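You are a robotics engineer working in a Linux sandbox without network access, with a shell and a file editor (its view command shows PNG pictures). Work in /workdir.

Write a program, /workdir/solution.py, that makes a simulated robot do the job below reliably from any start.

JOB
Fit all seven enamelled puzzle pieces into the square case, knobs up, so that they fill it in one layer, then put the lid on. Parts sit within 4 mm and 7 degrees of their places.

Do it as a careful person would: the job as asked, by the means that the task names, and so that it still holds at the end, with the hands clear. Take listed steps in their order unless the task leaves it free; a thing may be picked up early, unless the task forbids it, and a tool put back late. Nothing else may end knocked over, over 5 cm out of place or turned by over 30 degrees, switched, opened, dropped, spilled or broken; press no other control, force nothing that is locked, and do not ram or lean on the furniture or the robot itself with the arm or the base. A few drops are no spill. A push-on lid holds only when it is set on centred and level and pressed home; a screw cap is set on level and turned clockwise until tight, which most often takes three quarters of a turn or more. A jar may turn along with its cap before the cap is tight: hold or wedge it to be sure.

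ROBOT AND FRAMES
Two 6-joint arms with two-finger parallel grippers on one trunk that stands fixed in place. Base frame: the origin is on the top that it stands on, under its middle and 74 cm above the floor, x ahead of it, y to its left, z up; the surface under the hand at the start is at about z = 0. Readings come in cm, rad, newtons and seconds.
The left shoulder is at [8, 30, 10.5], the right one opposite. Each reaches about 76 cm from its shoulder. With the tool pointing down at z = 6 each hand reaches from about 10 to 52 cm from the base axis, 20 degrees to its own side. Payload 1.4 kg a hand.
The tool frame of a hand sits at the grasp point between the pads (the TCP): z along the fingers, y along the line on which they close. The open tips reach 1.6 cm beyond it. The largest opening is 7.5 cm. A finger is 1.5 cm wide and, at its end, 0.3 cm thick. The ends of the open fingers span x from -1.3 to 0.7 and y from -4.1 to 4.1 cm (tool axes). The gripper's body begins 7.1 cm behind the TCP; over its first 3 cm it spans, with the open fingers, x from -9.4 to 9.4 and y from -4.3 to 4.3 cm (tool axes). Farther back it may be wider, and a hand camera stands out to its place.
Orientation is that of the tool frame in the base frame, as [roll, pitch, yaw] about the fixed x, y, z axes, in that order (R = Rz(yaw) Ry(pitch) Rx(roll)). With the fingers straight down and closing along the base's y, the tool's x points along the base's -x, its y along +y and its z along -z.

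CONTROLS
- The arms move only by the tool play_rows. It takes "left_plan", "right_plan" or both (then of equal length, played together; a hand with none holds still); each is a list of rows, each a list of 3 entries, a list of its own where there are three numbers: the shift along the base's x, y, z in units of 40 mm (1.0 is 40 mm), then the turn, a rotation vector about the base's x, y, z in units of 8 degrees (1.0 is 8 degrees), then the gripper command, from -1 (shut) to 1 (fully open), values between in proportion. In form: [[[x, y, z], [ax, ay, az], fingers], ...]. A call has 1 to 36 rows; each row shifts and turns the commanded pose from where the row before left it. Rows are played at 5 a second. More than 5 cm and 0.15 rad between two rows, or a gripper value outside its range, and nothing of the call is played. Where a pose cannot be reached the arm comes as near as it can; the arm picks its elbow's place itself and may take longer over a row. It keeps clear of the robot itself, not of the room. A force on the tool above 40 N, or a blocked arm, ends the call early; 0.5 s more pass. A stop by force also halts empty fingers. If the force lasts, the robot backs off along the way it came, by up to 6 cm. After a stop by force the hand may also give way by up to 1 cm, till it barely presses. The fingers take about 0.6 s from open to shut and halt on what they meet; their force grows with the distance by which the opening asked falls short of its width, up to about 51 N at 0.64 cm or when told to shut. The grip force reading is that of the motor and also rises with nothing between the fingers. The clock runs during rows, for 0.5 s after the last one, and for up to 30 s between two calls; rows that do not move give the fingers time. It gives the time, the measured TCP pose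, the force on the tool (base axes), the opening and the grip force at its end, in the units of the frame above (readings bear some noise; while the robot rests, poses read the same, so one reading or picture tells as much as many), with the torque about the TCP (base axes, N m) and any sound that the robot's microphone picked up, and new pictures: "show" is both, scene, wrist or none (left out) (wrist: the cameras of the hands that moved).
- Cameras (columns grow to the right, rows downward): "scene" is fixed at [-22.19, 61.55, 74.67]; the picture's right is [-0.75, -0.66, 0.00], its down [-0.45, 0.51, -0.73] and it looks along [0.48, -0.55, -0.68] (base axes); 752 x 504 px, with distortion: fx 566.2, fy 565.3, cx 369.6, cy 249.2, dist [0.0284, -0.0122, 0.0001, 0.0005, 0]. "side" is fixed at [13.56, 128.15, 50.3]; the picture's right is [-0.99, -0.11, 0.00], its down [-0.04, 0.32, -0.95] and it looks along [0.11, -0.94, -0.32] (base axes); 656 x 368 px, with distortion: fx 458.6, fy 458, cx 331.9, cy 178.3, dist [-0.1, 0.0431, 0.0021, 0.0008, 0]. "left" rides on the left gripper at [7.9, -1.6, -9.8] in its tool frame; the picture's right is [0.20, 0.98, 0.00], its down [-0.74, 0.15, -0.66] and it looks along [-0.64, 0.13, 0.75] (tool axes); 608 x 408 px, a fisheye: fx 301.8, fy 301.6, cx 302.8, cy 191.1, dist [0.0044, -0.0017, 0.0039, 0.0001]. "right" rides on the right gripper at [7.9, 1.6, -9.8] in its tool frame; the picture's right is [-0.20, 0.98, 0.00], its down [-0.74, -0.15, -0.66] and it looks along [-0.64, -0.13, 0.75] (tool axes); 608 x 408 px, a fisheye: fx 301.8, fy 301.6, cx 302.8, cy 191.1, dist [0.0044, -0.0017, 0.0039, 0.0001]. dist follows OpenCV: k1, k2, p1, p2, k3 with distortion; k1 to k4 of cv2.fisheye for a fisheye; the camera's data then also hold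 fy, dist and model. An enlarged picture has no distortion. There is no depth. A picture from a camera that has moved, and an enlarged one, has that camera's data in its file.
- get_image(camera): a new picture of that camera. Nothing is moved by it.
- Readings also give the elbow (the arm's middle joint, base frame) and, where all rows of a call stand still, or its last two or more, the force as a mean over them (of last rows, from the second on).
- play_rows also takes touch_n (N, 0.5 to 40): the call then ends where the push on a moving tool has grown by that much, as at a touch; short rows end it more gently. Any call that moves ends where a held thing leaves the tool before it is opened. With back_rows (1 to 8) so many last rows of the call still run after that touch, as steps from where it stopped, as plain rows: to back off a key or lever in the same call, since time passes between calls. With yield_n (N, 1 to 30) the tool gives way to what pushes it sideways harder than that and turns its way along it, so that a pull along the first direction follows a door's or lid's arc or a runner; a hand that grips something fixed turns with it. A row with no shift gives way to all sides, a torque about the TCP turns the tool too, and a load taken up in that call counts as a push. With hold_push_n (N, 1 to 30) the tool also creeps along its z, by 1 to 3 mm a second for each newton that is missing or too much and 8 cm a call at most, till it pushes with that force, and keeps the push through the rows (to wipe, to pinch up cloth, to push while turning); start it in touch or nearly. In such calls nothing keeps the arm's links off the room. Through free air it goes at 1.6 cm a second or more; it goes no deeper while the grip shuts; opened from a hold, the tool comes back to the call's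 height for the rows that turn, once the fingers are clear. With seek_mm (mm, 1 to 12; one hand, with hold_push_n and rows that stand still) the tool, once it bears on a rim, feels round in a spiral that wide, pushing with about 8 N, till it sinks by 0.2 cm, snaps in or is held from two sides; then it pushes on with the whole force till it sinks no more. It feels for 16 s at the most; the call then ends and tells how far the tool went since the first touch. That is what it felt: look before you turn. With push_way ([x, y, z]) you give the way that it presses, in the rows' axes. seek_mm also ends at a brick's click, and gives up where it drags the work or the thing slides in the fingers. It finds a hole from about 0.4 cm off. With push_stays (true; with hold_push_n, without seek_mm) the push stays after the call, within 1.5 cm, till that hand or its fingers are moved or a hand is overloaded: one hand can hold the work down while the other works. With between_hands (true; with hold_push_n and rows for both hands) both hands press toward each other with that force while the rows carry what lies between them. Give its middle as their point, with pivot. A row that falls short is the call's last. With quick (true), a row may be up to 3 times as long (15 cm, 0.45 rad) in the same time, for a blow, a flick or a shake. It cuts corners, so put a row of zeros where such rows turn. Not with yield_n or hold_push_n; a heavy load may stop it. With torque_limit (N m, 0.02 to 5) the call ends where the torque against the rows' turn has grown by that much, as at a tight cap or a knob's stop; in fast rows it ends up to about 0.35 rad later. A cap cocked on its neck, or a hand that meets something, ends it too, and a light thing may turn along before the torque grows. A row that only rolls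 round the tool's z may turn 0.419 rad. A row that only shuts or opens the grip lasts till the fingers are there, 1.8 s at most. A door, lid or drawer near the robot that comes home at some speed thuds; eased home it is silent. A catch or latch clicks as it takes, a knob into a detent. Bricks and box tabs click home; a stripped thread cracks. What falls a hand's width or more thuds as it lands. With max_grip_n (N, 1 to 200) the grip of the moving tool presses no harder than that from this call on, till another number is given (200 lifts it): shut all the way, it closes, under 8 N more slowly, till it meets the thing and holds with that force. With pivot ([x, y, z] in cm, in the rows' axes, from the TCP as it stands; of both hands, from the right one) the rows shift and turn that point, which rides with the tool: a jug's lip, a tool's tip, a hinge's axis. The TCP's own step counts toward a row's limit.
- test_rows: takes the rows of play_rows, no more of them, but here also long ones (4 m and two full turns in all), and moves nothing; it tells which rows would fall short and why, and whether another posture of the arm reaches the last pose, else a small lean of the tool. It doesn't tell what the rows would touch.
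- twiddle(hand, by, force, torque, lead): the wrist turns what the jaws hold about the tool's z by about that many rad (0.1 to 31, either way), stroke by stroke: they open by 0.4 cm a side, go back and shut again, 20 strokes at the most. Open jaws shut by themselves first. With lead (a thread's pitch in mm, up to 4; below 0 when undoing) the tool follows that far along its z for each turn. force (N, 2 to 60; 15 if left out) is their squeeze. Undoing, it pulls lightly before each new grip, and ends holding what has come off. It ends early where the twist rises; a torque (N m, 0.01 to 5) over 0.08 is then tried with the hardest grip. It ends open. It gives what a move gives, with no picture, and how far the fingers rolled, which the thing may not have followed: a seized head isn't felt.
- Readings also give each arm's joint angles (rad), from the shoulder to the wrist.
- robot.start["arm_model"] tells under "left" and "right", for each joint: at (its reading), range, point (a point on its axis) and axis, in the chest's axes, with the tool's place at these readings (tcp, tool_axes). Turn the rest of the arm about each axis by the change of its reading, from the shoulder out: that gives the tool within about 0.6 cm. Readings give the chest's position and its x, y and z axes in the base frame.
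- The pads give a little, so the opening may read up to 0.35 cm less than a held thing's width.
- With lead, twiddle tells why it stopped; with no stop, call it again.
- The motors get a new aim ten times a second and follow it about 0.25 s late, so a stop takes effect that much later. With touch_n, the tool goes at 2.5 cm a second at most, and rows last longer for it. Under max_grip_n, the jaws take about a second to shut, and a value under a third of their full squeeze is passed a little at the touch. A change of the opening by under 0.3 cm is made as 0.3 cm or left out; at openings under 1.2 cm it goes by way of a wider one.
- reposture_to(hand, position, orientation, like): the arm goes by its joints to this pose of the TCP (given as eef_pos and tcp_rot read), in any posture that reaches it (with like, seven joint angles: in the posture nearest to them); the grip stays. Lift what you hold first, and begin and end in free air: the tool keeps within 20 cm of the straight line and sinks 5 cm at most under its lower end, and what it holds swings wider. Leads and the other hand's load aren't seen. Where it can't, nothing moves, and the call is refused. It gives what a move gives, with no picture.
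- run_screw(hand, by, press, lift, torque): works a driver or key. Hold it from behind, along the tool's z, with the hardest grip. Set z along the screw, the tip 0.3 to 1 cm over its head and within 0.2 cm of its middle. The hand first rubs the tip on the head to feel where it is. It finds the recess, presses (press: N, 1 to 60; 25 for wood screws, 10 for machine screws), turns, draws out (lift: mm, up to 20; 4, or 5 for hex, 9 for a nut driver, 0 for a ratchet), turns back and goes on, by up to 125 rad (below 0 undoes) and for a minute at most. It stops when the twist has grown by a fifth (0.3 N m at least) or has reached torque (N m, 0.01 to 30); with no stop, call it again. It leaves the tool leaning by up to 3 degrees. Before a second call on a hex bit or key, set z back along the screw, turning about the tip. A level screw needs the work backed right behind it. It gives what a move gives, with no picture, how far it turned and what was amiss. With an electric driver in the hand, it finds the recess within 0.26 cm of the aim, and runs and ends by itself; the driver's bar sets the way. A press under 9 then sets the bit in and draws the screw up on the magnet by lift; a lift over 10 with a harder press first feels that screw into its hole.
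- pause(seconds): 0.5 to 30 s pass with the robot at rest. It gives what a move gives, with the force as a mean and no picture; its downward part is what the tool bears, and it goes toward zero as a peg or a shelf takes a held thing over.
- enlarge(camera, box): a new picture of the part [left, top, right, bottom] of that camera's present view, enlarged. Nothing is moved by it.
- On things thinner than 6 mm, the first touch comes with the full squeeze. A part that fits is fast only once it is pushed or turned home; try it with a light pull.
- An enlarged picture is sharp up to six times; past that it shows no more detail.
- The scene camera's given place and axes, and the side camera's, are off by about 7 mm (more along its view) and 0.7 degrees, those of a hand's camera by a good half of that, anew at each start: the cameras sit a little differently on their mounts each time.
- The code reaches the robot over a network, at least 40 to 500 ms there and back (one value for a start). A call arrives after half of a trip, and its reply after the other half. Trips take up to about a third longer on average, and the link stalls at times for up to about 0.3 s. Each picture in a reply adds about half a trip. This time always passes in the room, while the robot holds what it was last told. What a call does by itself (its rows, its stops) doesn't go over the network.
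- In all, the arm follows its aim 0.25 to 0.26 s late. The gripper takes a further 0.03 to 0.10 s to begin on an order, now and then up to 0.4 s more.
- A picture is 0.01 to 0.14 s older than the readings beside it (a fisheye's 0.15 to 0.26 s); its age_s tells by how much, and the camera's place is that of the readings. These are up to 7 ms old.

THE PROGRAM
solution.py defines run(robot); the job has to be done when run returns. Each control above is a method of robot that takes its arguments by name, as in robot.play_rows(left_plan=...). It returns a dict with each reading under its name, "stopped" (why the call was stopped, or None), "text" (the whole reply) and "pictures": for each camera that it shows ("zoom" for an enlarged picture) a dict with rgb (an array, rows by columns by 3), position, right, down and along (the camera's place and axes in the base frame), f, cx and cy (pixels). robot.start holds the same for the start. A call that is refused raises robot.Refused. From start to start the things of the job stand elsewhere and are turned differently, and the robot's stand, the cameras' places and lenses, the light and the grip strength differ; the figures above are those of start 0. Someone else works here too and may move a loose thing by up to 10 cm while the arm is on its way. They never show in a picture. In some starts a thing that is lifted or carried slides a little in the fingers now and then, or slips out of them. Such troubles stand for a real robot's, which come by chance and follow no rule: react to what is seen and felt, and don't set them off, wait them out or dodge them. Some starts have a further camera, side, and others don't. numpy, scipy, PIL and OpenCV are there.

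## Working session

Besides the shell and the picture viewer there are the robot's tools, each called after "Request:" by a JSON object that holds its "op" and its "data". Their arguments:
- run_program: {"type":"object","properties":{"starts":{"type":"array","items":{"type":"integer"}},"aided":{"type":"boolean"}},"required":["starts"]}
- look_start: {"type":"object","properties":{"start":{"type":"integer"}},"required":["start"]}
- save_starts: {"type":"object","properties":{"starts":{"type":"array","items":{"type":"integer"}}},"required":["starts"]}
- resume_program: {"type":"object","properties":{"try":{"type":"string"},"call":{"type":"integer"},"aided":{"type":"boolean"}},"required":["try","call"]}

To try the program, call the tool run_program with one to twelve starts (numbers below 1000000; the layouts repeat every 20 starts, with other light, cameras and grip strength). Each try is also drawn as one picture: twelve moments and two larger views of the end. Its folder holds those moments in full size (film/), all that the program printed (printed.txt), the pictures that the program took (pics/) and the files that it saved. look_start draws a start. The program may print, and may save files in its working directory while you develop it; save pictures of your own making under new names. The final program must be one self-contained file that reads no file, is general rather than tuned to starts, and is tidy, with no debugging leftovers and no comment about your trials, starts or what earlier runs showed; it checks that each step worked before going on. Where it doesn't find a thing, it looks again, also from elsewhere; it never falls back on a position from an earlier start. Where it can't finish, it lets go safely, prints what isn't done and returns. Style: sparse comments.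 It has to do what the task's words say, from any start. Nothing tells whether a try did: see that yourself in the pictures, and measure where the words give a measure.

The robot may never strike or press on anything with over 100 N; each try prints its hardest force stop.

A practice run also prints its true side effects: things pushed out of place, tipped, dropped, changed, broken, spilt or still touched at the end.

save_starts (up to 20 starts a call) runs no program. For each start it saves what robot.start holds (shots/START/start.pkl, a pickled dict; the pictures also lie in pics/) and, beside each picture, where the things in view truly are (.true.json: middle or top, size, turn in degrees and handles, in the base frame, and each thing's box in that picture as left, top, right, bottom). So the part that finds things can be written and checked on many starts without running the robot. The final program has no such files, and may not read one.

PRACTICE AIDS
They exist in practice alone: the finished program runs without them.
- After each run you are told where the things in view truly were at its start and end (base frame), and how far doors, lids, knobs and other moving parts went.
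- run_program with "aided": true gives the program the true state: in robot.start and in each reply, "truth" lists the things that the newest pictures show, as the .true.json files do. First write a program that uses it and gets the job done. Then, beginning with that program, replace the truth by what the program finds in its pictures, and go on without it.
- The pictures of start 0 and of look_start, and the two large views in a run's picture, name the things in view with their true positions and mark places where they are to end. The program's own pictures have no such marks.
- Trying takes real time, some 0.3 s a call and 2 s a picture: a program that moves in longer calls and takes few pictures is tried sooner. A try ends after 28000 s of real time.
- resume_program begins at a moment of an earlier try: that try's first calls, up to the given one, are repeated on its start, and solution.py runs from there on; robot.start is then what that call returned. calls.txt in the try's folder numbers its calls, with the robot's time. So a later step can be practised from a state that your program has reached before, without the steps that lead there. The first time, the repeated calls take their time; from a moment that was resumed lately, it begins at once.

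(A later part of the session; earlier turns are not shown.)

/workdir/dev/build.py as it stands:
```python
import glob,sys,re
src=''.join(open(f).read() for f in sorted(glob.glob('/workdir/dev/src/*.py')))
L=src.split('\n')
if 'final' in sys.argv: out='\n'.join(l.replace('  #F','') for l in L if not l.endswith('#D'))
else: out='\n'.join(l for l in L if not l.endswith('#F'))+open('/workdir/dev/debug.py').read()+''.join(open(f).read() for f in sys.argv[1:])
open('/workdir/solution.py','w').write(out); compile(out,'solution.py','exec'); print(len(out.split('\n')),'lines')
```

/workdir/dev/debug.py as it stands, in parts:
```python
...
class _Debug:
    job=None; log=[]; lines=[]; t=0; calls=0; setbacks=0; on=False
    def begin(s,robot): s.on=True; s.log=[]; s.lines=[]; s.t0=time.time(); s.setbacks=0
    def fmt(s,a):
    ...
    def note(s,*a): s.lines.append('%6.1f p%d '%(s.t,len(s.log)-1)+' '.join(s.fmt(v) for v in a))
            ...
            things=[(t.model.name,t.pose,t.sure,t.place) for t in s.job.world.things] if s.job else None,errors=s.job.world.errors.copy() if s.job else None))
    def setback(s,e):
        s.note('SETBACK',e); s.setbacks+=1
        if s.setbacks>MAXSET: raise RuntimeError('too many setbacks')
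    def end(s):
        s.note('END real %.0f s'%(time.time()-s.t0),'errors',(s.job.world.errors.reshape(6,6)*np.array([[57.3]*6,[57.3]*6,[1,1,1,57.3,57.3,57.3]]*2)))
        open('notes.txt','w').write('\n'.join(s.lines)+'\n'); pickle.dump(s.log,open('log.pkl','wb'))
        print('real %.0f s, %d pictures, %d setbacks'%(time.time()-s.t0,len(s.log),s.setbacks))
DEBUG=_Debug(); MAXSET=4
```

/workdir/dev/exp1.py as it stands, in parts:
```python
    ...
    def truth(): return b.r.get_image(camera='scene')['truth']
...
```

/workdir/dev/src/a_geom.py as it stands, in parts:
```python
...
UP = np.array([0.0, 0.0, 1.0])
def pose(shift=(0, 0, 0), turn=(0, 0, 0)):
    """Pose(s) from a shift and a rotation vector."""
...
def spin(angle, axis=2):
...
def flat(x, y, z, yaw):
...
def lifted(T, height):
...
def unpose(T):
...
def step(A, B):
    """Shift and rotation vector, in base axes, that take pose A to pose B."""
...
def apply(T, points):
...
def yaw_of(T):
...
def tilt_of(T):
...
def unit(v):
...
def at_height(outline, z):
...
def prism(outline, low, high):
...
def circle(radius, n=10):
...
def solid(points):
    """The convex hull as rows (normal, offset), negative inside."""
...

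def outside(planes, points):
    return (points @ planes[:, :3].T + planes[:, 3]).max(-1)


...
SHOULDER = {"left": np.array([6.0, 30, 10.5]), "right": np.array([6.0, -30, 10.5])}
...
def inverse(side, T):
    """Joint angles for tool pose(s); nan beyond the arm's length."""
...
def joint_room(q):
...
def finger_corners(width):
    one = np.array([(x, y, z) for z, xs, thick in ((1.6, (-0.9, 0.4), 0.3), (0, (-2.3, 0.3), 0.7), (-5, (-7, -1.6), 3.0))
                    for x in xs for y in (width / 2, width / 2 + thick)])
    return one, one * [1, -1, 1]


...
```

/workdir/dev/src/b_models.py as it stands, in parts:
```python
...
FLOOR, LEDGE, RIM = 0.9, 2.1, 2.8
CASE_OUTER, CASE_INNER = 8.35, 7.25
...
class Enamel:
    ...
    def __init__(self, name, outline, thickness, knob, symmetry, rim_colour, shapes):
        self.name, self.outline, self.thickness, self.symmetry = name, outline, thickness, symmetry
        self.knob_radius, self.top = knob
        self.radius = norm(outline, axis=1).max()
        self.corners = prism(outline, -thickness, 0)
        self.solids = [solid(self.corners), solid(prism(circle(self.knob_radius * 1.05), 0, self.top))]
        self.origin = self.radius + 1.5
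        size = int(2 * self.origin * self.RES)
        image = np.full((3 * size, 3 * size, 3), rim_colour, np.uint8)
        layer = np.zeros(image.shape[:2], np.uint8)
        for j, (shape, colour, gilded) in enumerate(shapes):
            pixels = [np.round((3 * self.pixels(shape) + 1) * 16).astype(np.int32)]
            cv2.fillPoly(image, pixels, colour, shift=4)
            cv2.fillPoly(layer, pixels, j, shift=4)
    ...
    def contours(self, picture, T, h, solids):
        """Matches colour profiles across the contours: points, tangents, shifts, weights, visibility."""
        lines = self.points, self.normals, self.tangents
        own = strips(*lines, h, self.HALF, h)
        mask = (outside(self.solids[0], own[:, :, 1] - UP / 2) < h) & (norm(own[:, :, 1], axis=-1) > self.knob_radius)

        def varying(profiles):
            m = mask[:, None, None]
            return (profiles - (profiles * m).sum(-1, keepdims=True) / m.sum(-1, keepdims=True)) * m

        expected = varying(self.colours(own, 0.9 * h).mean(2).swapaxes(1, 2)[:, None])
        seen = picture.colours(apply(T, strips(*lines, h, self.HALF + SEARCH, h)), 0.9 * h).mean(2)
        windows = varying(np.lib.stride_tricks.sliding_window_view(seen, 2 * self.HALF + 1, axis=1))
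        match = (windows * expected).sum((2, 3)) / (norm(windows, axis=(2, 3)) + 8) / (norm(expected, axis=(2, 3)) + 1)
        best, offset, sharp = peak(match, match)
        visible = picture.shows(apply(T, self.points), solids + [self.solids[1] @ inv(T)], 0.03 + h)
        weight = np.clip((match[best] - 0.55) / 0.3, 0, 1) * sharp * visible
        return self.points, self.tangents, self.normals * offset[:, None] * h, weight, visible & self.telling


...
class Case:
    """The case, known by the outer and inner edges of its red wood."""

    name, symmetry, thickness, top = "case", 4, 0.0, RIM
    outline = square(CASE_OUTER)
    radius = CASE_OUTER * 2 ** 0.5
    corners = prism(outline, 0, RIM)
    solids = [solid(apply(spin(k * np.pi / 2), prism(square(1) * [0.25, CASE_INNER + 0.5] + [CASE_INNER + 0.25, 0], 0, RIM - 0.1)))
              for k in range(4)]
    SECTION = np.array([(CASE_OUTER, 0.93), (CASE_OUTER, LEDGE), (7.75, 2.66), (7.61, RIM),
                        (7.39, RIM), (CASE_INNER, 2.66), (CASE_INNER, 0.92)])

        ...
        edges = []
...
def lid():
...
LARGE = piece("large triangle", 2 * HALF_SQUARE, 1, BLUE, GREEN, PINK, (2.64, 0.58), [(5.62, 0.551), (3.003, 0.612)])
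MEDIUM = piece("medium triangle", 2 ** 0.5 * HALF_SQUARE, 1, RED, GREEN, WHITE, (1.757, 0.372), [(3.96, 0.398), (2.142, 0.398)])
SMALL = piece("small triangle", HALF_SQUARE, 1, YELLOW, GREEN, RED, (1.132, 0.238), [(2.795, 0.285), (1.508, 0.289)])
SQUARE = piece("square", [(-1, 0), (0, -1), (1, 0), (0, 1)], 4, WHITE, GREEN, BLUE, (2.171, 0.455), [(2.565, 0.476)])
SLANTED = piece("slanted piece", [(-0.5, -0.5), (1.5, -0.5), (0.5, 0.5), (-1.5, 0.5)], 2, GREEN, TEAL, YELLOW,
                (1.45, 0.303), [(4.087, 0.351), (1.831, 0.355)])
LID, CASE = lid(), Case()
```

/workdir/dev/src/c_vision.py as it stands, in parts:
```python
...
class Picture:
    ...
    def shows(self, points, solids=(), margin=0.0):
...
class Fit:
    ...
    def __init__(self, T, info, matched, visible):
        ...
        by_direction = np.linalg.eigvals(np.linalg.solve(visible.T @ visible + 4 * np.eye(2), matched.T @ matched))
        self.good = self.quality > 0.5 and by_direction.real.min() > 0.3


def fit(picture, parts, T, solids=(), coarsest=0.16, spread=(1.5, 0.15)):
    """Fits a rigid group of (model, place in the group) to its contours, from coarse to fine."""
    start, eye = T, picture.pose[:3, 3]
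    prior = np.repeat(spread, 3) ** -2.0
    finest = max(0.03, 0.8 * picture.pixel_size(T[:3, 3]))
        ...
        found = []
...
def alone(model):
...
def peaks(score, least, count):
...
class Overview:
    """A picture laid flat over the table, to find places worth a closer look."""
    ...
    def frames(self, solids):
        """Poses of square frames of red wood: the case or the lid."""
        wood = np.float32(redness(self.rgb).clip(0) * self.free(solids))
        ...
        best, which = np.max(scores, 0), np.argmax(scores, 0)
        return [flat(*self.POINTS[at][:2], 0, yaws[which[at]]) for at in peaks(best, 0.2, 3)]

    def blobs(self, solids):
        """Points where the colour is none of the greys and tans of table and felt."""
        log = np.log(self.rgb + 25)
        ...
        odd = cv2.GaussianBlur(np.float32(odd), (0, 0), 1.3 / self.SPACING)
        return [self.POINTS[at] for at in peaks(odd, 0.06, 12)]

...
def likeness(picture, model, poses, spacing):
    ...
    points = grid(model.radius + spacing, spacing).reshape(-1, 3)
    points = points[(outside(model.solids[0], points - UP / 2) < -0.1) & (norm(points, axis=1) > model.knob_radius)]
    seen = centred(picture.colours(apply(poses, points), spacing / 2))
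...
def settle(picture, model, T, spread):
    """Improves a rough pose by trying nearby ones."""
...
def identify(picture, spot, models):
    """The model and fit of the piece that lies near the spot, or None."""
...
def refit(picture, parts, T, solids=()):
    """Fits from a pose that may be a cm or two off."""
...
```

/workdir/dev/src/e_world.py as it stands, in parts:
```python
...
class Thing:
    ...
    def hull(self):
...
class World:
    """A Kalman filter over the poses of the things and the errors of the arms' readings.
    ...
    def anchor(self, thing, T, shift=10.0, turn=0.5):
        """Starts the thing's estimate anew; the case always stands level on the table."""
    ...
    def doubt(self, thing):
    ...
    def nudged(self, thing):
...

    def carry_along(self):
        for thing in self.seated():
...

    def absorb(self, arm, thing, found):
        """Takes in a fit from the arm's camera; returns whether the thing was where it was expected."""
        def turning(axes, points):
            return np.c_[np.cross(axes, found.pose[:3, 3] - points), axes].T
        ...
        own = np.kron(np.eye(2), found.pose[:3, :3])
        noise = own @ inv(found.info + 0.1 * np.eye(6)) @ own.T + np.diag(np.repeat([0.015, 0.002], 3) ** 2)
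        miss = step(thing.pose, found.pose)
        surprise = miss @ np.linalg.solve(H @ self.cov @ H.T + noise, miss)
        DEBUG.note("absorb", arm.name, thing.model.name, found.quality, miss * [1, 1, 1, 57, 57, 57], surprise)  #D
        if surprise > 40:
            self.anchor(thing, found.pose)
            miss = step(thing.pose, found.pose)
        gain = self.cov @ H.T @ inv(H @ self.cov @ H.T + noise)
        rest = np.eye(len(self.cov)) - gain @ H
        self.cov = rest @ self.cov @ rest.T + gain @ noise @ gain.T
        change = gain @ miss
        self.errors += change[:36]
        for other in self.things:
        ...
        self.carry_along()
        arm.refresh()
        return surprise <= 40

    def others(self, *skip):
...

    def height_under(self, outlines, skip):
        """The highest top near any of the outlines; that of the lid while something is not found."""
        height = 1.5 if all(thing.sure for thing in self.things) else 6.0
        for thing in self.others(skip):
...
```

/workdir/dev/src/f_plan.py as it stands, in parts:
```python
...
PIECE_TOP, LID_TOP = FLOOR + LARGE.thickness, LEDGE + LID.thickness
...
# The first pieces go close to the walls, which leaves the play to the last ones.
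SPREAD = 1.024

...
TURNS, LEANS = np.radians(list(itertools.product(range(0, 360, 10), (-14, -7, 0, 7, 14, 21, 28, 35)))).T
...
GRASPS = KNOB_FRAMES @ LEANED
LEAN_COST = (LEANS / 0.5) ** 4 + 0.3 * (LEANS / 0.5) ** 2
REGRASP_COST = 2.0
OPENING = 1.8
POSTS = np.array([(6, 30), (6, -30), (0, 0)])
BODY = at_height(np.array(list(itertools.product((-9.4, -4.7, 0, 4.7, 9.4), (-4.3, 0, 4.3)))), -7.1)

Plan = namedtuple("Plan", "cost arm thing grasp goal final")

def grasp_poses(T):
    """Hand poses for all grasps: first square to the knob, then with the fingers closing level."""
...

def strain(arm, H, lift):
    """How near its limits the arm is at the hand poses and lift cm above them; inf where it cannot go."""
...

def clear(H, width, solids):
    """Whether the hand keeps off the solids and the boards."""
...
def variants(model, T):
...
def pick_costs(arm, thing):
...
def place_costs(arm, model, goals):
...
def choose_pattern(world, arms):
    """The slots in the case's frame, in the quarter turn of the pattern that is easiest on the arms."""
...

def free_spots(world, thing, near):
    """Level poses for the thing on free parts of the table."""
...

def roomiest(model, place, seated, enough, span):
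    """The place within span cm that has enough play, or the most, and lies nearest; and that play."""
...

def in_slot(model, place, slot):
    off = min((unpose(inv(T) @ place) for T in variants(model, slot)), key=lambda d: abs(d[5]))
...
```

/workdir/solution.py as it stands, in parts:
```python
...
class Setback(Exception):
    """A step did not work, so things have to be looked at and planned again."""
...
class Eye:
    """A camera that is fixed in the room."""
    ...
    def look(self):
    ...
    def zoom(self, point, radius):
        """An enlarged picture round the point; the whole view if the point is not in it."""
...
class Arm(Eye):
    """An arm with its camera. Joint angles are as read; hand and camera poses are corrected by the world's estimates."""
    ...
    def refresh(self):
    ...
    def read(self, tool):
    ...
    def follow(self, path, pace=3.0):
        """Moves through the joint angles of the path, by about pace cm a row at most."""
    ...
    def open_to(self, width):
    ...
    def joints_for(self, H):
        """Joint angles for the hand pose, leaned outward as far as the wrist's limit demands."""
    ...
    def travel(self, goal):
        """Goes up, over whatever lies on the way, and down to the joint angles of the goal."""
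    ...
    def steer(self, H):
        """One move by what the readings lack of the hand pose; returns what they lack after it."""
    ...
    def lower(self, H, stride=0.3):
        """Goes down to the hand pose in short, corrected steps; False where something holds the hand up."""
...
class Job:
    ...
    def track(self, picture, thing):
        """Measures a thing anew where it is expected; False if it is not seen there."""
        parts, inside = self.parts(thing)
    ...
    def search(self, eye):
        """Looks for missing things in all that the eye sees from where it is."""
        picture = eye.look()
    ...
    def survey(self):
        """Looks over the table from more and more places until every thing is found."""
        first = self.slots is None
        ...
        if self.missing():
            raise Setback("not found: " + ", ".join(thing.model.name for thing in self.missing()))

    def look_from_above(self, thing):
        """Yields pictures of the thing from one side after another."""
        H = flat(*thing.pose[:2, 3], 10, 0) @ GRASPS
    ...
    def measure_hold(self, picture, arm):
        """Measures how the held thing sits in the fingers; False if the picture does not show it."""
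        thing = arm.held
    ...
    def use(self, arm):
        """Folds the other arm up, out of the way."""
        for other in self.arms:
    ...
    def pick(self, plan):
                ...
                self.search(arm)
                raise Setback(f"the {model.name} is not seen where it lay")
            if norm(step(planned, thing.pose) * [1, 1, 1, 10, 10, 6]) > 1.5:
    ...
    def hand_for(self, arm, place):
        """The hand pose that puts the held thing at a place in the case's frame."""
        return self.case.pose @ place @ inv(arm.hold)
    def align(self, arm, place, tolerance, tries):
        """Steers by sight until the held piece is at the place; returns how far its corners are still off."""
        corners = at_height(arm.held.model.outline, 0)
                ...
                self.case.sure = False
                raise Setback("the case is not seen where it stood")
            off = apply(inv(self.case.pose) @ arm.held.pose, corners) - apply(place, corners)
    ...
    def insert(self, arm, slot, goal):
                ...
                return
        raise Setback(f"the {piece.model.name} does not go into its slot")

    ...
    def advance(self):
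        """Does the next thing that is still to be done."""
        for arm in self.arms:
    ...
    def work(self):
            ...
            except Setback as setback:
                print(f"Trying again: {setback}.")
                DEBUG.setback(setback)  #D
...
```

View /tmp/m.png

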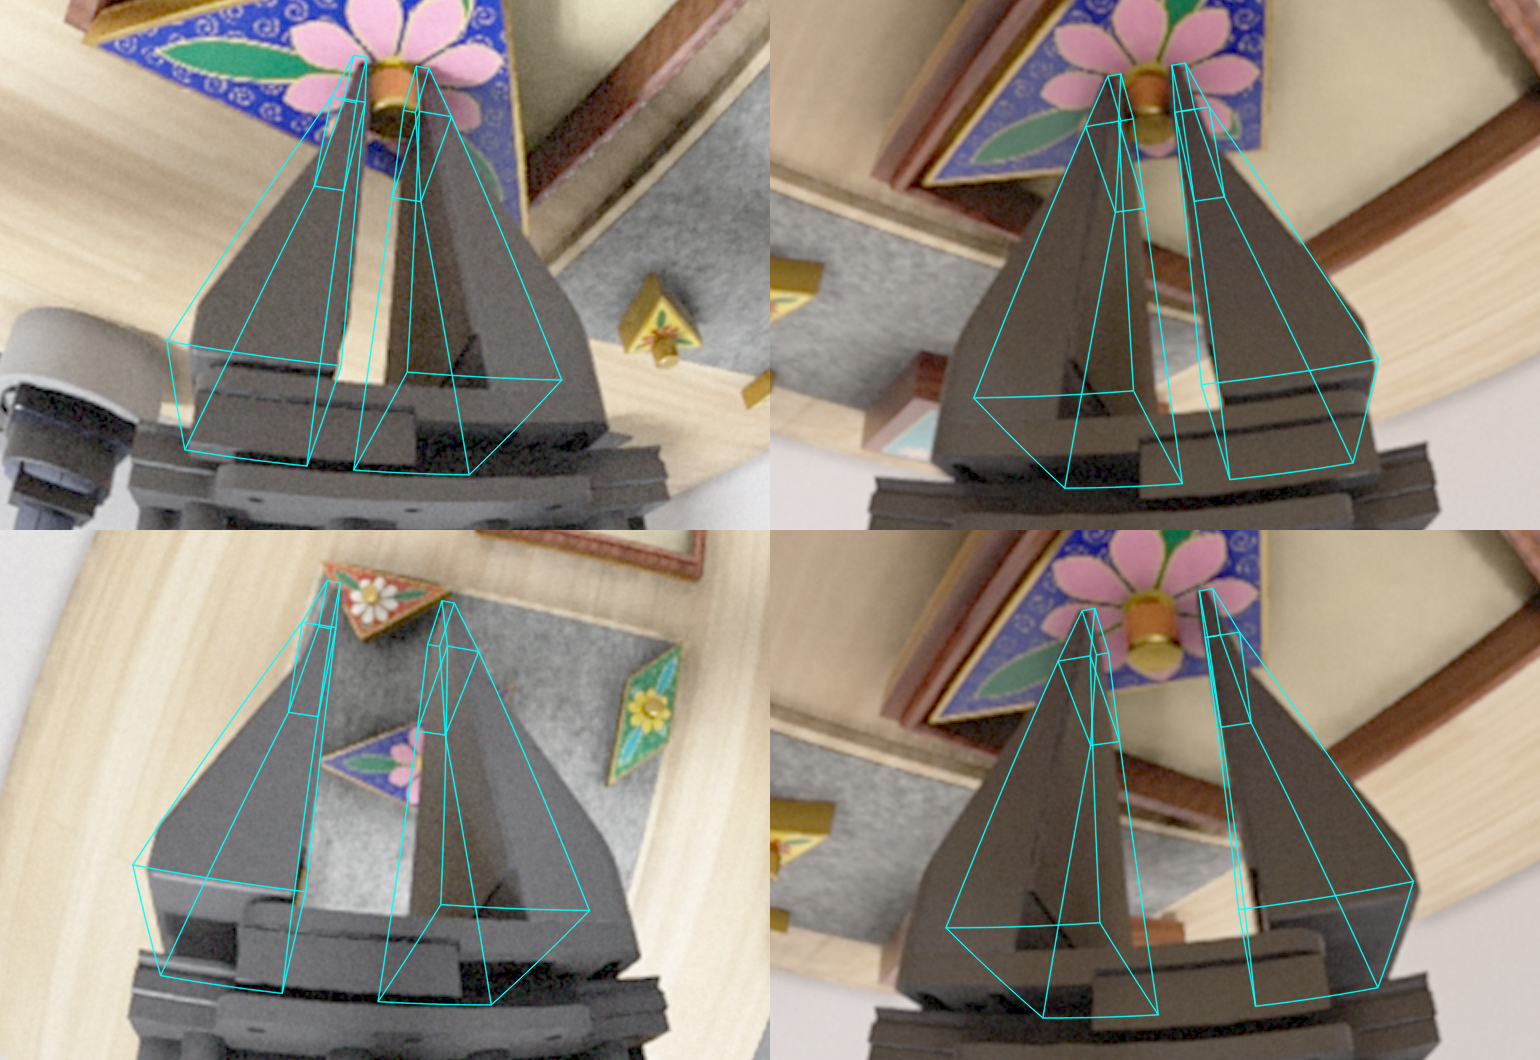

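```bash
. /workdir/dev/env.sh; python - <<'E'
import re
def edit(f,*pairs):
    f='/workdir/dev/src/'+f; s=open(f).read()
    for a,b in pairs:
        assert a in s,(f,a); s=s.replace(a,b)
    open(f,'w').write(s)
edit('a_geom.py',("(-5, (-7, -1.6), 3.0)","(-5, (-7, -0.9), 3.1)"))
edit('c_vision.py',
 ("        self.good = self.quality > 0.5 and by_direction.real.min() > 0.3\n",
  "        self.good = self.quality > 0.5 and by_direction.real.min() > 0.3\n\n"
  "    def turn_to(self, model, T):\n"
  "        \"\"\"Picks, of the poses that look alike, the one nearest to T.\"\"\"\n"
  "        period = 2 * np.pi / model.symmetry\n"
  "        turn = spin(round(yaw_of(inv(self.pose) @ T) / period) * period)\n"
  "        own = np.kron(np.eye(2), turn[:3, :3])\n"
  "        self.pose, self.info = self.pose @ turn, own.T @ self.info @ own\n"),
 ("spread=(1.5, 0.15))","spread=(1.5, 1.5, 1.5, 0.15, 0.15, 0.15))"),
 ("prior = np.repeat(spread, 3) ** -2.0","prior = np.array(spread) ** -2.0"),
 ('"""Poses of square frames of red wood: the case or the lid."""','"""Poses, from the camera, of square frames of red wood: the case or the lid."""'),
 ("return [flat(*self.POINTS[at][:2], 0, yaws[which[at]]) for at in peaks(best, 0.2, 3)]","return [inv(self.picture.pose) @ flat(*self.POINTS[at][:2], 0, yaws[which[at]]) for at in peaks(best, 0.2, 3)]"),
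 ('"""Points where the colour is none','"""Places, from the camera, where the colour is none'),
 ("return [self.POINTS[at] for at in peaks(odd, 0.06, 12)]","return [inv(self.picture.pose) @ pose(self.POINTS[at]) for at in peaks(odd, 0.06, 12)]"),
)
edit('e_world.py',
 ('''    def absorb(self, arm, thing, found):
        """Takes in a fit from the arm's camera; returns whether the thing was where it was expected."""
''','''    def sensitivity(self, arm, thing, found):
        """How a fit from the arm's camera depends on the states, and its own noise."""
'''),
 ('''        noise = own @ inv(found.info + 0.1 * np.eye(6)) @ own.T + np.diag(np.repeat([0.015, 0.002], 3) ** 2)
        miss = step(thing.pose, found.pose)
        surprise = miss @ np.linalg.solve(H @ self.cov @ H.T + noise, miss)
        DEBUG.note("absorb", arm.name, thing.model.name, found.quality, miss * [1, 1, 1, 57, 57, 57], surprise)  #D
        if surprise > 40:
            self.anchor(thing, found.pose)
            miss = step(thing.pose, found.pose)
''','''        return H, own @ inv(found.info + 0.1 * np.eye(6)) @ own.T + np.diag(np.repeat([0.015, 0.002], 3) ** 2)

    def expects(self, arm, thing, found):
        H, noise = self.sensitivity(arm, thing, found)
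        miss = step(thing.pose, found.pose)
        DEBUG.note("expects", arm.name, thing.model.name, found.quality, miss * [1, 1, 1, 57, 57, 57], miss @ np.linalg.solve(H @ self.cov @ H.T + noise, miss))  #D
        return miss @ np.linalg.solve(H @ self.cov @ H.T + noise, miss) < 40

    def absorb(self, arm, thing, found):
        H, noise = self.sensitivity(arm, thing, found)
'''),
 ("change = gain @ miss\n","change = gain @ step(thing.pose, found.pose)\n"),
 ("        arm.refresh()\n        return surprise <= 40\n","        arm.refresh()\n"),
 ('''    def carry_along(self):''','''    def loose(self):
        return [thing for thing in self.pieces if thing.place is None]

    def missing(self):
        return [thing for thing in self.things if not thing.sure]

    def carry_along(self):'''),
 ('''    def height_under(''','''    def lying_on(self, thing, *skip):
        """The loose things that lie on the thing, or in it."""
        def covers(other):
            edges = np.linspace(other.model.outline, np.roll(other.model.outline, 1, 0), 12).reshape(-1, 2)
            points = apply(inv(thing.pose) @ other.pose, at_height(edges, -other.model.thickness))
            over = outside(thing.model.footprint, points) < -0.3
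            return over.any() and points[over, 2].mean() > -0.5

        return [other for other in self.others(thing, self.case, *self.seated(), *skip) if covers(other)]

    def height_under('''),
 ("height = 1.5 if all(thing.sure for thing in self.things) else 6.0","height = 6.0 if self.missing() else 1.5"),
)
edit('a_geom.py',('''def outside(planes, points):''','''def column(outline):
    """The sides of an outline, without top or bottom."""
    planes = solid(prism(outline, 0, 1))
    return planes[np.abs(planes[:, 2]) < 0.5]


def outside(planes, points):'''))
edit('b_models.py',
 ("self.corners = prism(outline, -thickness, 0)\n","self.corners, self.footprint = prism(outline, -thickness, 0), column(outline)\n"),
 ("    corners = prism(outline, 0, RIM)\n","    corners, footprint = prism(outline, 0, RIM), column(outline)\n"),
 ("outside(self.solids[0], own[:, :, 1] - UP / 2) < h","outside(self.footprint, own[:, :, 1]) < h"))
edit('c_vision.py',("outside(model.solids[0], points - UP / 2) < -0.1","outside(model.footprint, points) < -0.1"))
s=open('/workdir/dev/src/f_plan.py').read()
a=s.index('def strain'); b=s.index('def clear')
s=s[:a]+'''def strain(arm, H, lift, margin=0.05):
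    """How near its limits the arm is at the hand poses and lift cm above them; inf where it cannot go."""
    room = np.minimum(*(joint_room(inverse(arm.name, lifted(H, up)) - arm.offsets) for up in (0, lift)))
    body = apply(H, BODY[[0, 2, 6, 8, 12, 14]])[..., None, :2]
    free = norm(body - POSTS, axis=-1).min((-1, -2)) > 6 + 20 * margin
    return np.where(free & (room > margin), ((0.3 - room).clip(0) / 0.25) ** 2, np.inf)


'''+s[b:]
a=s.index('def free_spots'); b=s.index('def roomiest')
s=s[:a]+'''def staging(world, arms, thing, goal):
    """Level poses for the thing on free parts of the table, and the cost of going on from each to the goal."""
    model, near = thing.model, (thing.pose[:3, 3] + goal[:3, 3] + [20, 0, 0]) / 3
    points = np.array(list(itertools.product(range(16, 47, 3), range(-30, 31, 3), [FLOOR + model.thickness])))
    room = np.min([norm(points[:, None, :2] - POSTS, axis=-1).min(1) - 9]
                  + [outside(column(apply(other.pose, other.model.corners)[:, :2]), points)
                     for other in world.things if other is not thing and other.pose is not None], 0)
    badness = 0.02 * norm(points - near, axis=1) + 3 * (model.radius + 1.5 - room).clip(0)
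    best = badness.argsort()[:36]
    yaws = np.arange(0, 2 * np.pi / model.symmetry - 0.01, np.pi / 6)
    spots = pose(points[best, None], np.outer(yaws, UP)).reshape(-1, 4, 4)
    onward = np.min([(place_costs(arm, model, spots) + place_costs(arm, model, variants(model, goal)).min(0) + LEAN_COST).min(1)
                     for arm in arms], 0)
    return spots, onward.clip(max=20) + badness[best].repeat(len(yaws))


def cheapest(world, arm, thing, goals, extra):
    """The best plan of this arm that takes the thing to one of the goals and touches nothing else."""
    total = (place_costs(arm, thing.model, goals) + np.reshape(extra, (-1, 1)))[:, None] + pick_costs(arm, thing)
    picks, solids = grasp_poses(thing.pose)[0], world.solids(thing)
    fixed = world.solids(*world.loose(), world.lid)
    width = 2 * thing.model.knob_radius + OPENING
    for i, *grasp in zip(*np.unravel_index(total.argsort(None)[:400], total.shape)):
        grasp = tuple(grasp)
        if np.isinf(total[i][grasp]):
            break
        if clear(picks[grasp], width, solids) and clear(goals[i] @ GRASPS[grasp[1]], width - 0.6, fixed):
            return Plan(total[i][grasp], arm, thing, grasp)
    return Plan(np.inf, arm, thing, None)


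def plan_pick(world, arms, things, goal):
    """Plans a grasp that brings one of the things to the goal or, where none serves both ends, to a better place."""
    plans = [cheapest(world, arm, thing, variants(thing.model, goal), 0) for arm in arms for thing in things]
    if min(plan.cost for plan in plans) > REGRASP_COST:
        for thing in things:
            spots, onward = staging(world, arms, thing, goal)
            plans += [cheapest(world, arm, thing, spots, REGRASP_COST + onward) for arm in arms]
    best = min(plans, key=lambda plan: plan.cost)
    if np.isinf(best.cost):
        raise Setback(f"no arm can take the {best.thing.model.name}")
    return best


def play_round(model, places, seated):
    """The least gap between the piece, at each of the places in the case, and the walls or the seated pieces."""
    corners = apply(places, at_height(model.outline, 0))
    gap = CASE_INNER - np.abs(corners[..., :2]).max((-1, -2))
    for other in seated:
        theirs = apply(other.place, at_height(other.model.outline, 0))
        apart = [(points @ shape.footprint[:, :3].T + shape.footprint[:, 3]).min(-2).max(-1)
                 for shape, points in ((other.model, apply(inv(other.place), corners)), (model, apply(inv(places), theirs)))]
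        gap = np.minimum(gap, np.maximum(*apart))
    return gap


'''+s[b:]
s=s.replace('"cost arm thing grasp goal final"','"cost arm thing grasp"').replace('SPREAD = 1.024','SPREAD = 1.016')
a=s.index('def in_slot')
s=s[:a]+'''def offset_from(model, slot, place):
    """Shift and turn of the place from the slot."""
    return np.abs(min((unpose(inv(T) @ place) for T in variants(model, slot)), key=lambda d: abs(d[5])))
'''
open('/workdir/dev/src/f_plan.py','w').write(s)
E
cat > src/g_task.py <<'E'
# ----------------------------------------------------------------- the job

# Joint angles of the left arm; those of the right are their mirror image.
MIRROR = {"left": np.ones(6), "right": np.array([-1, 1, 1, 1, -1, -1])}
PARKED = np.array([0, -0.4, 0.9, 1.4, 0, 0])
SURVEY = np.array([(0.3, -0.1, 1.7, 1.3, -0.9, -1.4), (0.1, -0.4, 1.5, 1.4, 0, -1.2), (-0.3, -0.1, 1.7, 1.1, 0.9, 1.9),
                   (-0.7, -0.45, 1.6, 1.4, -0.1, -1.9), (-0.1, -0.2, 1.3, 1.4, 0, -1.5), (0, -0.3, 1.5, 1.4, 0, 0),
                   (0, 0.3, 1.3, 1.4, -0.5, -1.6), (-0.3, 0.4, 1.2, 1.4, 0.6, 1.7)])


class Watcher:
    """Finds the things and keeps their poses up to date."""

    def __init__(self, robot):
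        self.world = World()
        self.case, self.lid = self.world.case, self.world.lid
        self.arms = [Arm(robot, side, self.world, slice(18 * i, 18 * i + 18)) for i, side in enumerate(SHOULDER)]
        self.fixed = [Eye(robot, name) for name in ("scene", "side") if name in robot.start["pictures"]]
        self.active = self.slots = None

    def use(self, arm):
        """Folds the other arm up, out of the way."""
        for other in self.arms:
            parked = PARKED * MIRROR[other.name]
            if other is not arm and np.abs(other.q - parked).max() > 0.1:
                other.travel(parked)
        self.active = arm

    def parts(self, thing):
        inside = self.world.seated() if thing is self.case else []
        return alone(thing.model) + [(piece.model, piece.place) for piece in inside], inside

    def track(self, picture, thing, partly=False):
        """Measures a thing anew where it is expected; False if it is not seen there."""
        parts, inside = self.parts(thing)
        solids = self.world.solids(thing, *inside)
        found = fit(picture, parts, thing.pose, solids)
        if found.quality < 0.65 or not found.good:
            found = max(found, refit(picture, parts, thing.pose, solids), key=lambda f: (f.good, f.matched))
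        DEBUG.note("track", thing.model.name, found.good, found.quality, found.matched)  #D
        expected = self.world.expects(picture.eye, thing, found)
        if not (found.good or partly and expected and found.quality > 0.45):
            return False
        if not expected:
            self.world.anchor(thing, found.pose)
        self.world.absorb(picture.eye, thing, found)
        return True

    def register(self, eye, model, found):
        """Books a fit as a thing that is missing, unless it shows one that is known."""
        def shown(thing):
            if thing.place is None and not self.parts(thing)[1]:
                found.turn_to(model, thing.pose)
            if eye in self.arms and thing.place is None:
                return self.world.expects(eye, thing, found)
            return norm(step(thing.pose, found.pose)[:2]) < 3

        kin = [thing for thing in self.world.things if thing.model is model]
        known = [thing for thing in kin if thing.sure and shown(thing)]
        missing = [thing for thing in kin if not thing.sure]
        DEBUG.note("found", eye.name, model.name, found.quality, found.pose[:3, 3], bool(known), len(missing))  #D
        if missing and not known:
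            if missing[0].pose is not None and not self.parts(missing[0])[1]:
                found.turn_to(model, missing[0].pose)
            self.world.anchor(missing[0], found.pose, *((10.0, 0.5) if eye in self.arms else (2.0, 0.1)))
            if eye in self.arms:
                self.world.absorb(eye, missing[0], found)

    def examine_frame(self, eye, T):
        close = eye.zoom(T[:3, 3] + 2 * UP, 13)
        found = refit(close, alone(LID), lifted(T, 3.2))
        if found.good:
            return self.register(eye, LID, found)
        parts, inside = self.parts(self.case)
        found = max((refit(close, parts, turned) for turned in (variants(CASE, T) if inside else [T])),
                    key=lambda f: (f.good, f.matched))
        if found.good:
            self.register(eye, CASE, found)

    def search(self, eye):
        """Looks for missing things in all that the eye sees from where it is."""
        picture = eye.look()
        for thing in self.world.others(*self.world.seated()) if eye in self.arms else []:
            if thing is not eye.held and picture.shows(apply(thing.pose, thing.model.corners)).mean() > 0.7:
                self.track(picture, thing)
        for lead in Overview(picture).frames([thing.hull() for thing in self.world.others()]):
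            if not (self.case.sure and self.lid.sure):
                self.examine_frame(eye, eye.camera @ lead)
        known = [thing.hull() for thing in self.world.others(self.case)] + (self.case.solids() if self.case.sure else [])
        for lead in Overview(picture).blobs(known):
            spot = (eye.camera @ lead)[:3, 3]
            taken = any(outside(thing.hull(), spot) < 0.3 for thing in self.world.others(self.case))
            if not taken and not all(piece.sure for piece in self.world.pieces):
                result = identify(eye.zoom(spot, 8), spot, (LARGE, MEDIUM, SMALL, SQUARE, SLANTED))
                if result:
                    self.register(eye, *result)

    def survey(self):
        """Looks over the table from more and more places until every thing is found."""
        for i, posture in enumerate(SURVEY):
            for arm in sorted(self.arms, key=lambda arm: (bool(arm.held), arm is not self.active)):
                if not self.world.missing() and (self.slots or i > 1):
                    return
                self.use(arm)
                arm.travel(posture * MIRROR[arm.name])
                self.search(arm)
            if i in (2, 5) and self.world.missing():
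                self.use(None)
                for eye in self.fixed:
                    self.search(eye)
        if self.world.missing():
            raise Setback("not found: " + ", ".join(thing.model.name for thing in self.world.missing()))

    def look_from_above(self, thing):
        """Yields pictures of the thing from one side after another."""
        H = flat(*thing.pose[:2, 3], 10, 0) @ GRASPS
        costs = {arm: strain(arm, H, 0) + LEAN_COST + 0.5 * (arm is not self.active) for arm in self.arms}
        for _ in range(4):
            arm = min(self.arms, key=lambda arm: costs[arm].min())
            best = costs[arm].argmin()
            costs[arm] += 2 * np.exp(2 * (np.cos(TURNS - TURNS[best]) - 1))
            self.use(arm)
            arm.fingers = 1.0
            arm.travel(arm.joints_for(H[best]))
            yield arm.zoom(thing.pose[:3, 3], thing.model.radius)

    def measure_seated(self, picture, piece):
        """Measures a piece in the case, where it counts as loose unless it lies in its slot; False if it is not seen."""
        solids, slot = self.world.solids(piece), self.slots[piece.slot][1]
        found = fit(picture, alone(piece.model), piece.pose, solids)
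        if not found.good:
            return False
        place = inv(self.case.pose) @ found.pose
        level = self.case.pose @ flat(*place[:2, 3], PIECE_TOP, yaw_of(place))
        level = fit(picture, alone(piece.model), level, solids, spread=(1, 1, 0.002, 0.0005, 0.0005, 0.1)).pose
        piece.pose, piece.place = level, inv(self.case.pose) @ level
        off = offset_from(piece.model, slot, piece.place)
        DEBUG.note("seated", piece.model.name, found.quality, (piece.place - slot)[:2, 3], off[5] * 57, "dz", place[2, 3] - PIECE_TOP, "tilt", tilt_of(place) * 57)  #D
        if norm(off[:2]) > 0.33 or off[5] > 0.08 or abs(place[2, 3] - PIECE_TOP) > 0.45 or tilt_of(place) > 0.1:
            self.world.doubt(piece)
            self.world.anchor(piece, found.pose)
        return True

    def inspect(self, pieces):
        """Makes sure that the pieces lie in their slots."""
        for picture in self.look_from_above(self.case):
            self.case.sure = self.track(picture, self.case)
            if not self.case.sure:
                raise Setback("the case is not seen where it stood")
            pieces = [piece for piece in pieces if not self.measure_seated(picture, piece)]
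            if not pieces:
                return
        for piece in pieces:
            self.world.doubt(piece)
        raise Setback("a piece is not seen in its slot")

    def measure_hold(self, arm):
        """Measures how the held thing sits in the fingers; False if the picture does not show it."""
        thing = arm.held
        picture = arm.zoom(thing.pose[:3, 3], thing.model.radius + 0.5)
        found = fit(picture, alone(thing.model), thing.pose)
        if found.quality < 0.65 or not found.good:
            found = max(found, refit(picture, alone(thing.model), thing.pose), key=lambda f: (f.good, f.matched))
        DEBUG.note("hold", found.good, found.quality, found.matched, step(thing.pose, found.pose) * [1, 1, 1, 57, 57, 57])  #D
        if found.good:
            arm.hold = inv(arm.hand) @ found.pose
            arm.refresh()
        return found.good

    def measure_case(self, arm, partly=False):
        picture = arm.look()
        if not self.track(picture, self.case, partly):
            self.case.sure = False
            raise Setback("the case is not seen where it stood")
        return picture


class Job(Watcher):
    def __init__(self, robot):
        super().__init__(robot)
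        self.deliveries = 0
        self.inspected = self.closed = False

    def pick(self, plan):
        arm, thing = plan.arm, plan.thing
        model, planned = thing.model, thing.pose

        def above(height):
            return pose(height * thing.pose[:3, 2]) @ grasp_poses(thing.pose)[0][plan.grasp]

        self.use(arm)
        arm.fingers = (2 * model.knob_radius + OPENING) / 3.75 - 1
        arm.travel(arm.joints_for(above(5.5)))
        for height in (model.top + 0.5, None):
            if not self.track(arm.zoom(thing.pose[:3, 3], model.radius + 1), thing):
                thing.failed.append((arm, plan.grasp))
                self.world.doubt(thing)
                self.search(arm)
                raise Setback(f"the {model.name} is not seen where it lay")
            if norm(step(planned, thing.pose) * [1, 1, 1, 10, 10, 6]) > 1.5:
                return
            if height:
                arm.settle(above(height), 0.15, 2)
        thing.failed.append((arm, plan.grasp))
        for height in (model.top + 0.5, 1.2, 0.4):
            arm.steer(above(height))
        arm.settle(above(0), 0.1, 3)
        arm.open_to(0)
        DEBUG.note("gripped", arm.width, step(arm.hand, above(0)))  #D
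        arm.held, arm.hold, self.deliveries = thing, inv(GRASPS[plan.grasp[1]]), 0
        arm.follow([arm.joints_for(lifted(arm.hand, up)) for up in (1, 2.2)], pace=0.8)
        self.measure_hold(arm)

    def hand_for(self, arm, place):
        """The hand pose that puts the held thing at a place in the case's frame."""
        return self.case.pose @ place @ inv(arm.hold)

    def align(self, arm, place, tolerance):
        """Steers by sight until the held piece is at the place; returns how far its corners are still off."""
        corners = at_height(arm.held.model.outline, 0)
        for _ in range(6):
            arm.settle(self.hand_for(arm, place), 0.6 * tolerance)
            self.measure_hold(arm)
            self.measure_case(arm, partly=True)
            off = apply(inv(self.case.pose) @ arm.held.pose, corners) - apply(place, corners)
            miss = max(norm(off[:, :2], axis=1).max(), np.abs(off[:, 2]).max() / 4)
            DEBUG.note("align", off.mean(0), miss, tolerance)  #D
            if miss < tolerance:
                break
        return miss

    def release(self, arm):
        thing, arm.held = arm.held, None
        self.world.anchor(thing, thing.pose)
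        arm.open_to(2 * thing.model.knob_radius + 1.2)
        return thing

    def back_off(self, arm):
        arm.follow([arm.joints_for(lifted(arm.hand, up)) for up in (1, 2, 3)], pace=1.0)

    def insert(self, arm, slot, goal):
        piece, seated = arm.held, self.world.seated()
        arm.travel(arm.joints_for(self.hand_for(arm, flat(0, 0, PIECE_TOP + 4.6, yaw_of(goal)))))
        self.measure_case(arm)
        final = roomiest(piece.model, pose(goal[:3, 3] * [SPREAD - 1, SPREAD - 1, 0]) @ goal, seated, 0.05, 0.1)[0]
        entry, play = roomiest(piece.model, final, seated, 0.3, 0.5)
        DEBUG.note("insert", piece.model.name, (final - goal)[:2, 3], (entry - goal)[:2, 3], play)  #D
        hover = lifted(entry, RIM - FLOOR + 0.5)
        self.measure_hold(arm)
        arm.travel(arm.joints_for(self.hand_for(arm, lifted(hover, 0.5))))
        for _ in range(3):
            if self.align(arm, hover, max(0.08, 0.5 * play)) > play + 0.15:
                break
            went_in = arm.lower(self.hand_for(arm, lifted(entry, 0.5)))
            self.world.nudged(self.case)
            if went_in:
                self.align(arm, lifted(final, 0.4), 0.1)
                arm.lower(self.hand_for(arm, lifted(final, -0.1)))
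                self.release(arm)
                self.world.nudged(self.case)
                piece.slot, piece.place = slot, inv(self.case.pose) @ piece.pose
                self.back_off(arm)
                picture = self.measure_case(arm)
                unseen = [other for other in seated + [piece] if not self.measure_seated(picture, other)]
                if piece in unseen:
                    self.inspect([piece])
                return
        raise Setback(f"the {piece.model.name} does not go into its slot")

    def set_down(self, arm, goal):
        """Stands the held thing on a free spot, board or table, from which it can be taken to the goal."""
        spots, onward = staging(self.world, self.arms, arm.held, goal)
        H = spots @ inv(arm.hold)
        H = H[(strain(arm, H, 1, 0).clip(max=30) + onward).argmin()]
        DEBUG.note("set down", arm.held.model.name, H[:3, 3])  #D
        arm.travel(arm.joints_for(lifted(H, 1.0)))
        arm.lower(lifted(H, -1.2))
        thing = self.release(arm)
        self.back_off(arm)
        if not self.track(arm.zoom(thing.pose[:3, 3], thing.model.radius + 1), thing):
            self.world.doubt(thing)

    def put_lid_on(self, arm, goal):
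        """The held lid hides the case, so the case is measured from either side of it first."""
        hover = lifted(goal, 3.2)
        aside = unit(self.hand_for(arm, hover)[:3, 1] * [1, 1, 0])
        aside *= np.sign(aside @ (arm.hand - self.case.pose)[:3, 3])
        for distance in (14, 9, -9):
            arm.travel(arm.joints_for(pose(distance * aside) @ self.hand_for(arm, hover)))
            self.measure_hold(arm)
            self.measure_case(arm, partly=distance < 14)
        arm.travel(arm.joints_for(self.hand_for(arm, hover)))
        for shift in np.r_[[(0, 0)], circle(0.3, 6)]:
            aim = pose([*shift, 0]) @ goal
            self.measure_hold(arm)
            arm.settle(self.hand_for(arm, lifted(aim, 1.1)), 0.05)
            DEBUG.truth(arm, goal)  #D
            arm.lower(self.hand_for(arm, lifted(aim, -0.3)), 0.2)
            self.measure_hold(arm)
            DEBUG.truth(arm, goal)  #D
            if self.lid_is_home(goal):
                break
        else:
            raise Setback("the lid does not go down over the case's lip")
        self.release(arm)
        self.back_off(arm)
        self.closed = self.track(arm.look(), self.lid) and self.lid_is_home(goal)
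        DEBUG.truth(arm, goal)  #D

    def lid_is_home(self, goal):
        off = apply(inv(self.case.pose @ goal) @ self.lid.pose, at_height(LID.outline, 0))
        DEBUG.note("lid", off[:, 2], off.mean(0))  #D
        return off[:, 2].max() < 0.45 and norm(off.mean(0)[:2]) < 1

    def destination(self, thing):
        """The slot of a piece, and its place or the lid's in the case's frame."""
        if thing is self.lid:
            return None, pose(LID_TOP * UP)
        taken = [piece.slot for piece in self.world.pieces]
        return next((i, place) for i, (model, place) in enumerate(self.slots) if model is thing.model and i not in taken)

    def fetch(self):
        """Picks the next thing, or else what lies in its way."""
        loose = self.world.loose()
        first = min(loose, key=lambda piece: self.destination(piece)[0], default=self.lid)
        things = self.world.lying_on(self.case)[:1] or [thing for thing in loose + [self.lid] if thing.model is first.model]
        things = [thing for thing in things if not self.world.lying_on(thing)] or self.world.lying_on(things[0])[:1]
        plan = plan_pick(self.world, self.arms, things, self.case.pose @ self.destination(things[0])[1])
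        DEBUG.note("plan", plan.thing.model.name, plan.arm.name, plan.cost, plan.grasp[0], np.degrees([TURNS[plan.grasp[1]], LEANS[plan.grasp[1]]]), plan.thing.pose[:3, 3])  #D
        self.pick(plan)

    def deliver(self, arm):
        """Takes the held thing to the case or, where this grasp or the case does not allow that, sets it down."""
        self.use(arm)
        thing = arm.held
        slot, place = self.destination(thing)
        places = variants(thing.model, place)
        costs = strain(arm, self.hand_for(arm, places), 2.4, -0.01)
        ready = not self.world.lying_on(self.case, thing) and (thing is not self.lid or self.inspected)
        self.deliveries += 1
        if not ready or np.isinf(costs.min()) or self.deliveries > 2:
            self.set_down(arm, self.case.pose @ place)
        elif thing is self.lid:
            self.put_lid_on(arm, places[costs.argmin()])
        else:
            self.inspected = False
            self.insert(arm, slot, places[costs.argmin()])

    def advance(self):
        """Does the next thing that is still to be done."""
        if self.world.missing():
            self.survey()
        self.slots = self.slots or choose_pattern(self.world, self.arms)
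        holding = [arm for arm in self.arms if arm.held]
        if holding:
            self.deliver(holding[0])
        elif self.world.loose() or self.inspected:
            self.fetch()
        else:
            self.inspect(self.world.pieces)
            self.inspected = not self.world.loose()

    def work(self):
        for _ in range(70):
            try:
                self.advance()
            except Setback as setback:
                print(f"Trying again: {setback}.")
                DEBUG.setback(setback)  #D
            if self.closed:
                break
        self.use(None)


def run(robot):
    DEBUG.begin(robot)  #D
    job = Job(robot)
    DEBUG.job = job  #D
    try:  #D
        job.work()  #D
    finally:  #D
        DEBUG.end()  #D
    job.work()  #F

E
python - <<'E'
s=open('/workdir/dev/debug.py').read()
s=s.replace("    def setback(s,e):","""    def truth(s,arm,goal):
        tr=s.robot.get_image(camera='scene').get('truth') if 'truth' in s.robot.start else None
        if not tr: return
        c=[t for t in tr if 'case' in t['name']]; l=[t for t in tr if 'enamelled lid' in t['name']]
        if c and l: s.note('TRUTH lid-case',np.array(l[0]['centre'])-c[0]['centre']-[0,0,3.25],(l[0]['yaw']-c[0]['yaw']+45)%90-45,l[0]['tilt'],'believed',step(s.job.case.pose@goal,s.job.lid.pose)*[1,1,1,57,57,57])
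    def setback(s,e):""").replace("def begin(s,robot): s.on=True;","def begin(s,robot): s.robot=robot; s.on=True;").replace('MAXSET=4','MAXSET=6')
open('/workdir/dev/debug.py','w').write(s)
E
python build.py; python -m pyflakes /workdir/solution.py 2>&1 | head; cat t_plan.py
```

```text
1407 lines
python3.13: No module named pyflakes
from lib import *
import json
from scipy.optimize import linear_sum_assignment
def layout(s):
    out={}
    for f in glob.glob(f'../shots/{s}/pics/*.true.json'):
        for t in json.load(open(f))['things']: out[t['name'],tuple(t['centre'])]=t
    L=list(out.values()); B=[flat(*t['centre'],np.radians(t['yaw'])) for t in L if 'board' in t['name']]; R=[]
    for t in L:
        if t['name'] not in NAME: continue
        T=truth_pose(t)
        if t['tilt']:
            b=min(B,key=lambda b:np.abs((inv(b)@T)[:2,3]).max()); c=(inv(b)@T)[:2,3]; k=np.abs(c).argmax(); n=b[:3,k]*np.sign(c[k])
            T=stepped(T,np.r_[0,0,0,np.cross(UP,n)*np.radians(t['tilt'])])
        R.append((NAME[t['name']],T))
    return R
def slot(model,corners):
    C=np.array(corners,float)*GRID*[-1,1]
    for yaw in np.arange(8)*np.pi/4:
        O=apply(spin(yaw),at_height(inset(model.outline,-.06),0))[:,:2]; d=C.mean(0)-O.mean(0)
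        if norm((O+d)[:,None]-C,axis=2).min(1).max()<.05: return model,flat(*d,2.5,yaw)
SL=[slot(*a) for a in ((LARGE,[(-2,-2),(0,0),(-2,2)]),(LARGE,[(-2,2),(0,0),(2,2)]),(MEDIUM,[(0,-2),(2,-2),(2,0)]),(SLANTED,[(-2,-2),(0,-2),(1,-1),(-1,-1)]),(SMALL,[(2,2),(1,1),(2,0)]),(SQUARE,[(0,0),(1,-1),(2,0),(1,1)]),(SMALL,[(0,0),(-1,-1),(1,-1)]))]
if __name__=='__main__':
  print([(m.name[:3],T[:2,3],round(np.degrees(yaw_of(T)))) for m,T in SL])
  for leans in ((0,8,16,-8),(0,7,14,21,28,-7,-14)):
    A=np.array([(p,l) for p in np.radians(np.arange(0,360,7.5)) for l in np.radians(leans)])
    G=spin(A[:,0])@pose([0,0,1.])@spin(A[:,1],1)@DOWN@pose([.2,0,-.9])
    box=np.array([(x,y,-8.5) for x in(-9.4,0,9.4) for y in(-4.3,4.3)])
    def room(side,T,h):
        H=T@G; r=np.minimum(joint_room(inverse(side,H)),joint_room(inverse(side,lifted(H,h)))); B=apply(H,box)
        for c in ((6,30),(6,-30),(0,0)): r[norm(B[...,:2]-c,axis=-1).min(1)<7]=-1
        return r
    def best(m,T,goal,h=2.4):
        return max((np.minimum(room(s,T,1.5),room(s,goal@spin(j*2*np.pi/m.symmetry),h)).max(),s[0]) for s in SHOULDER for j in range(m.symmetry))
    for s in range(20):
        R=layout(s); case=[T for m,T in R if m is CASE][0]; P=[(m,T) for m,T in R if m not in(CASE,LID)]; res=[]
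        for k in range(4):
            M=np.array([[best(m,T,case@spin(k*np.pi/2)@S)[0] if m is mm else -99 for m,T in P] for mm,S in SL])
            i,j=linear_sum_assignment(-(np.minimum(M,.2)+(M>.07))); res.append(((M[i,j]>.07).sum(),M[i,j].min(),M[i,j]))
        r=max(res,key=lambda r:r[:2]); l=best(LID,[T for m,T in R if m is LID][0],lifted(case,2.9),3)
        if r[0]<7 or l[0]<.12 or r[1]<.12: print(s,r[2],'lid %.2f'%l[0],[ (m.name[:3],round(max(room(sd,T,1.5).max() for sd in SHOULDER),2)) for m,T in P if max(room(sd,T,1.5).max() for sd in SHOULDER)<.12])
    print()
```

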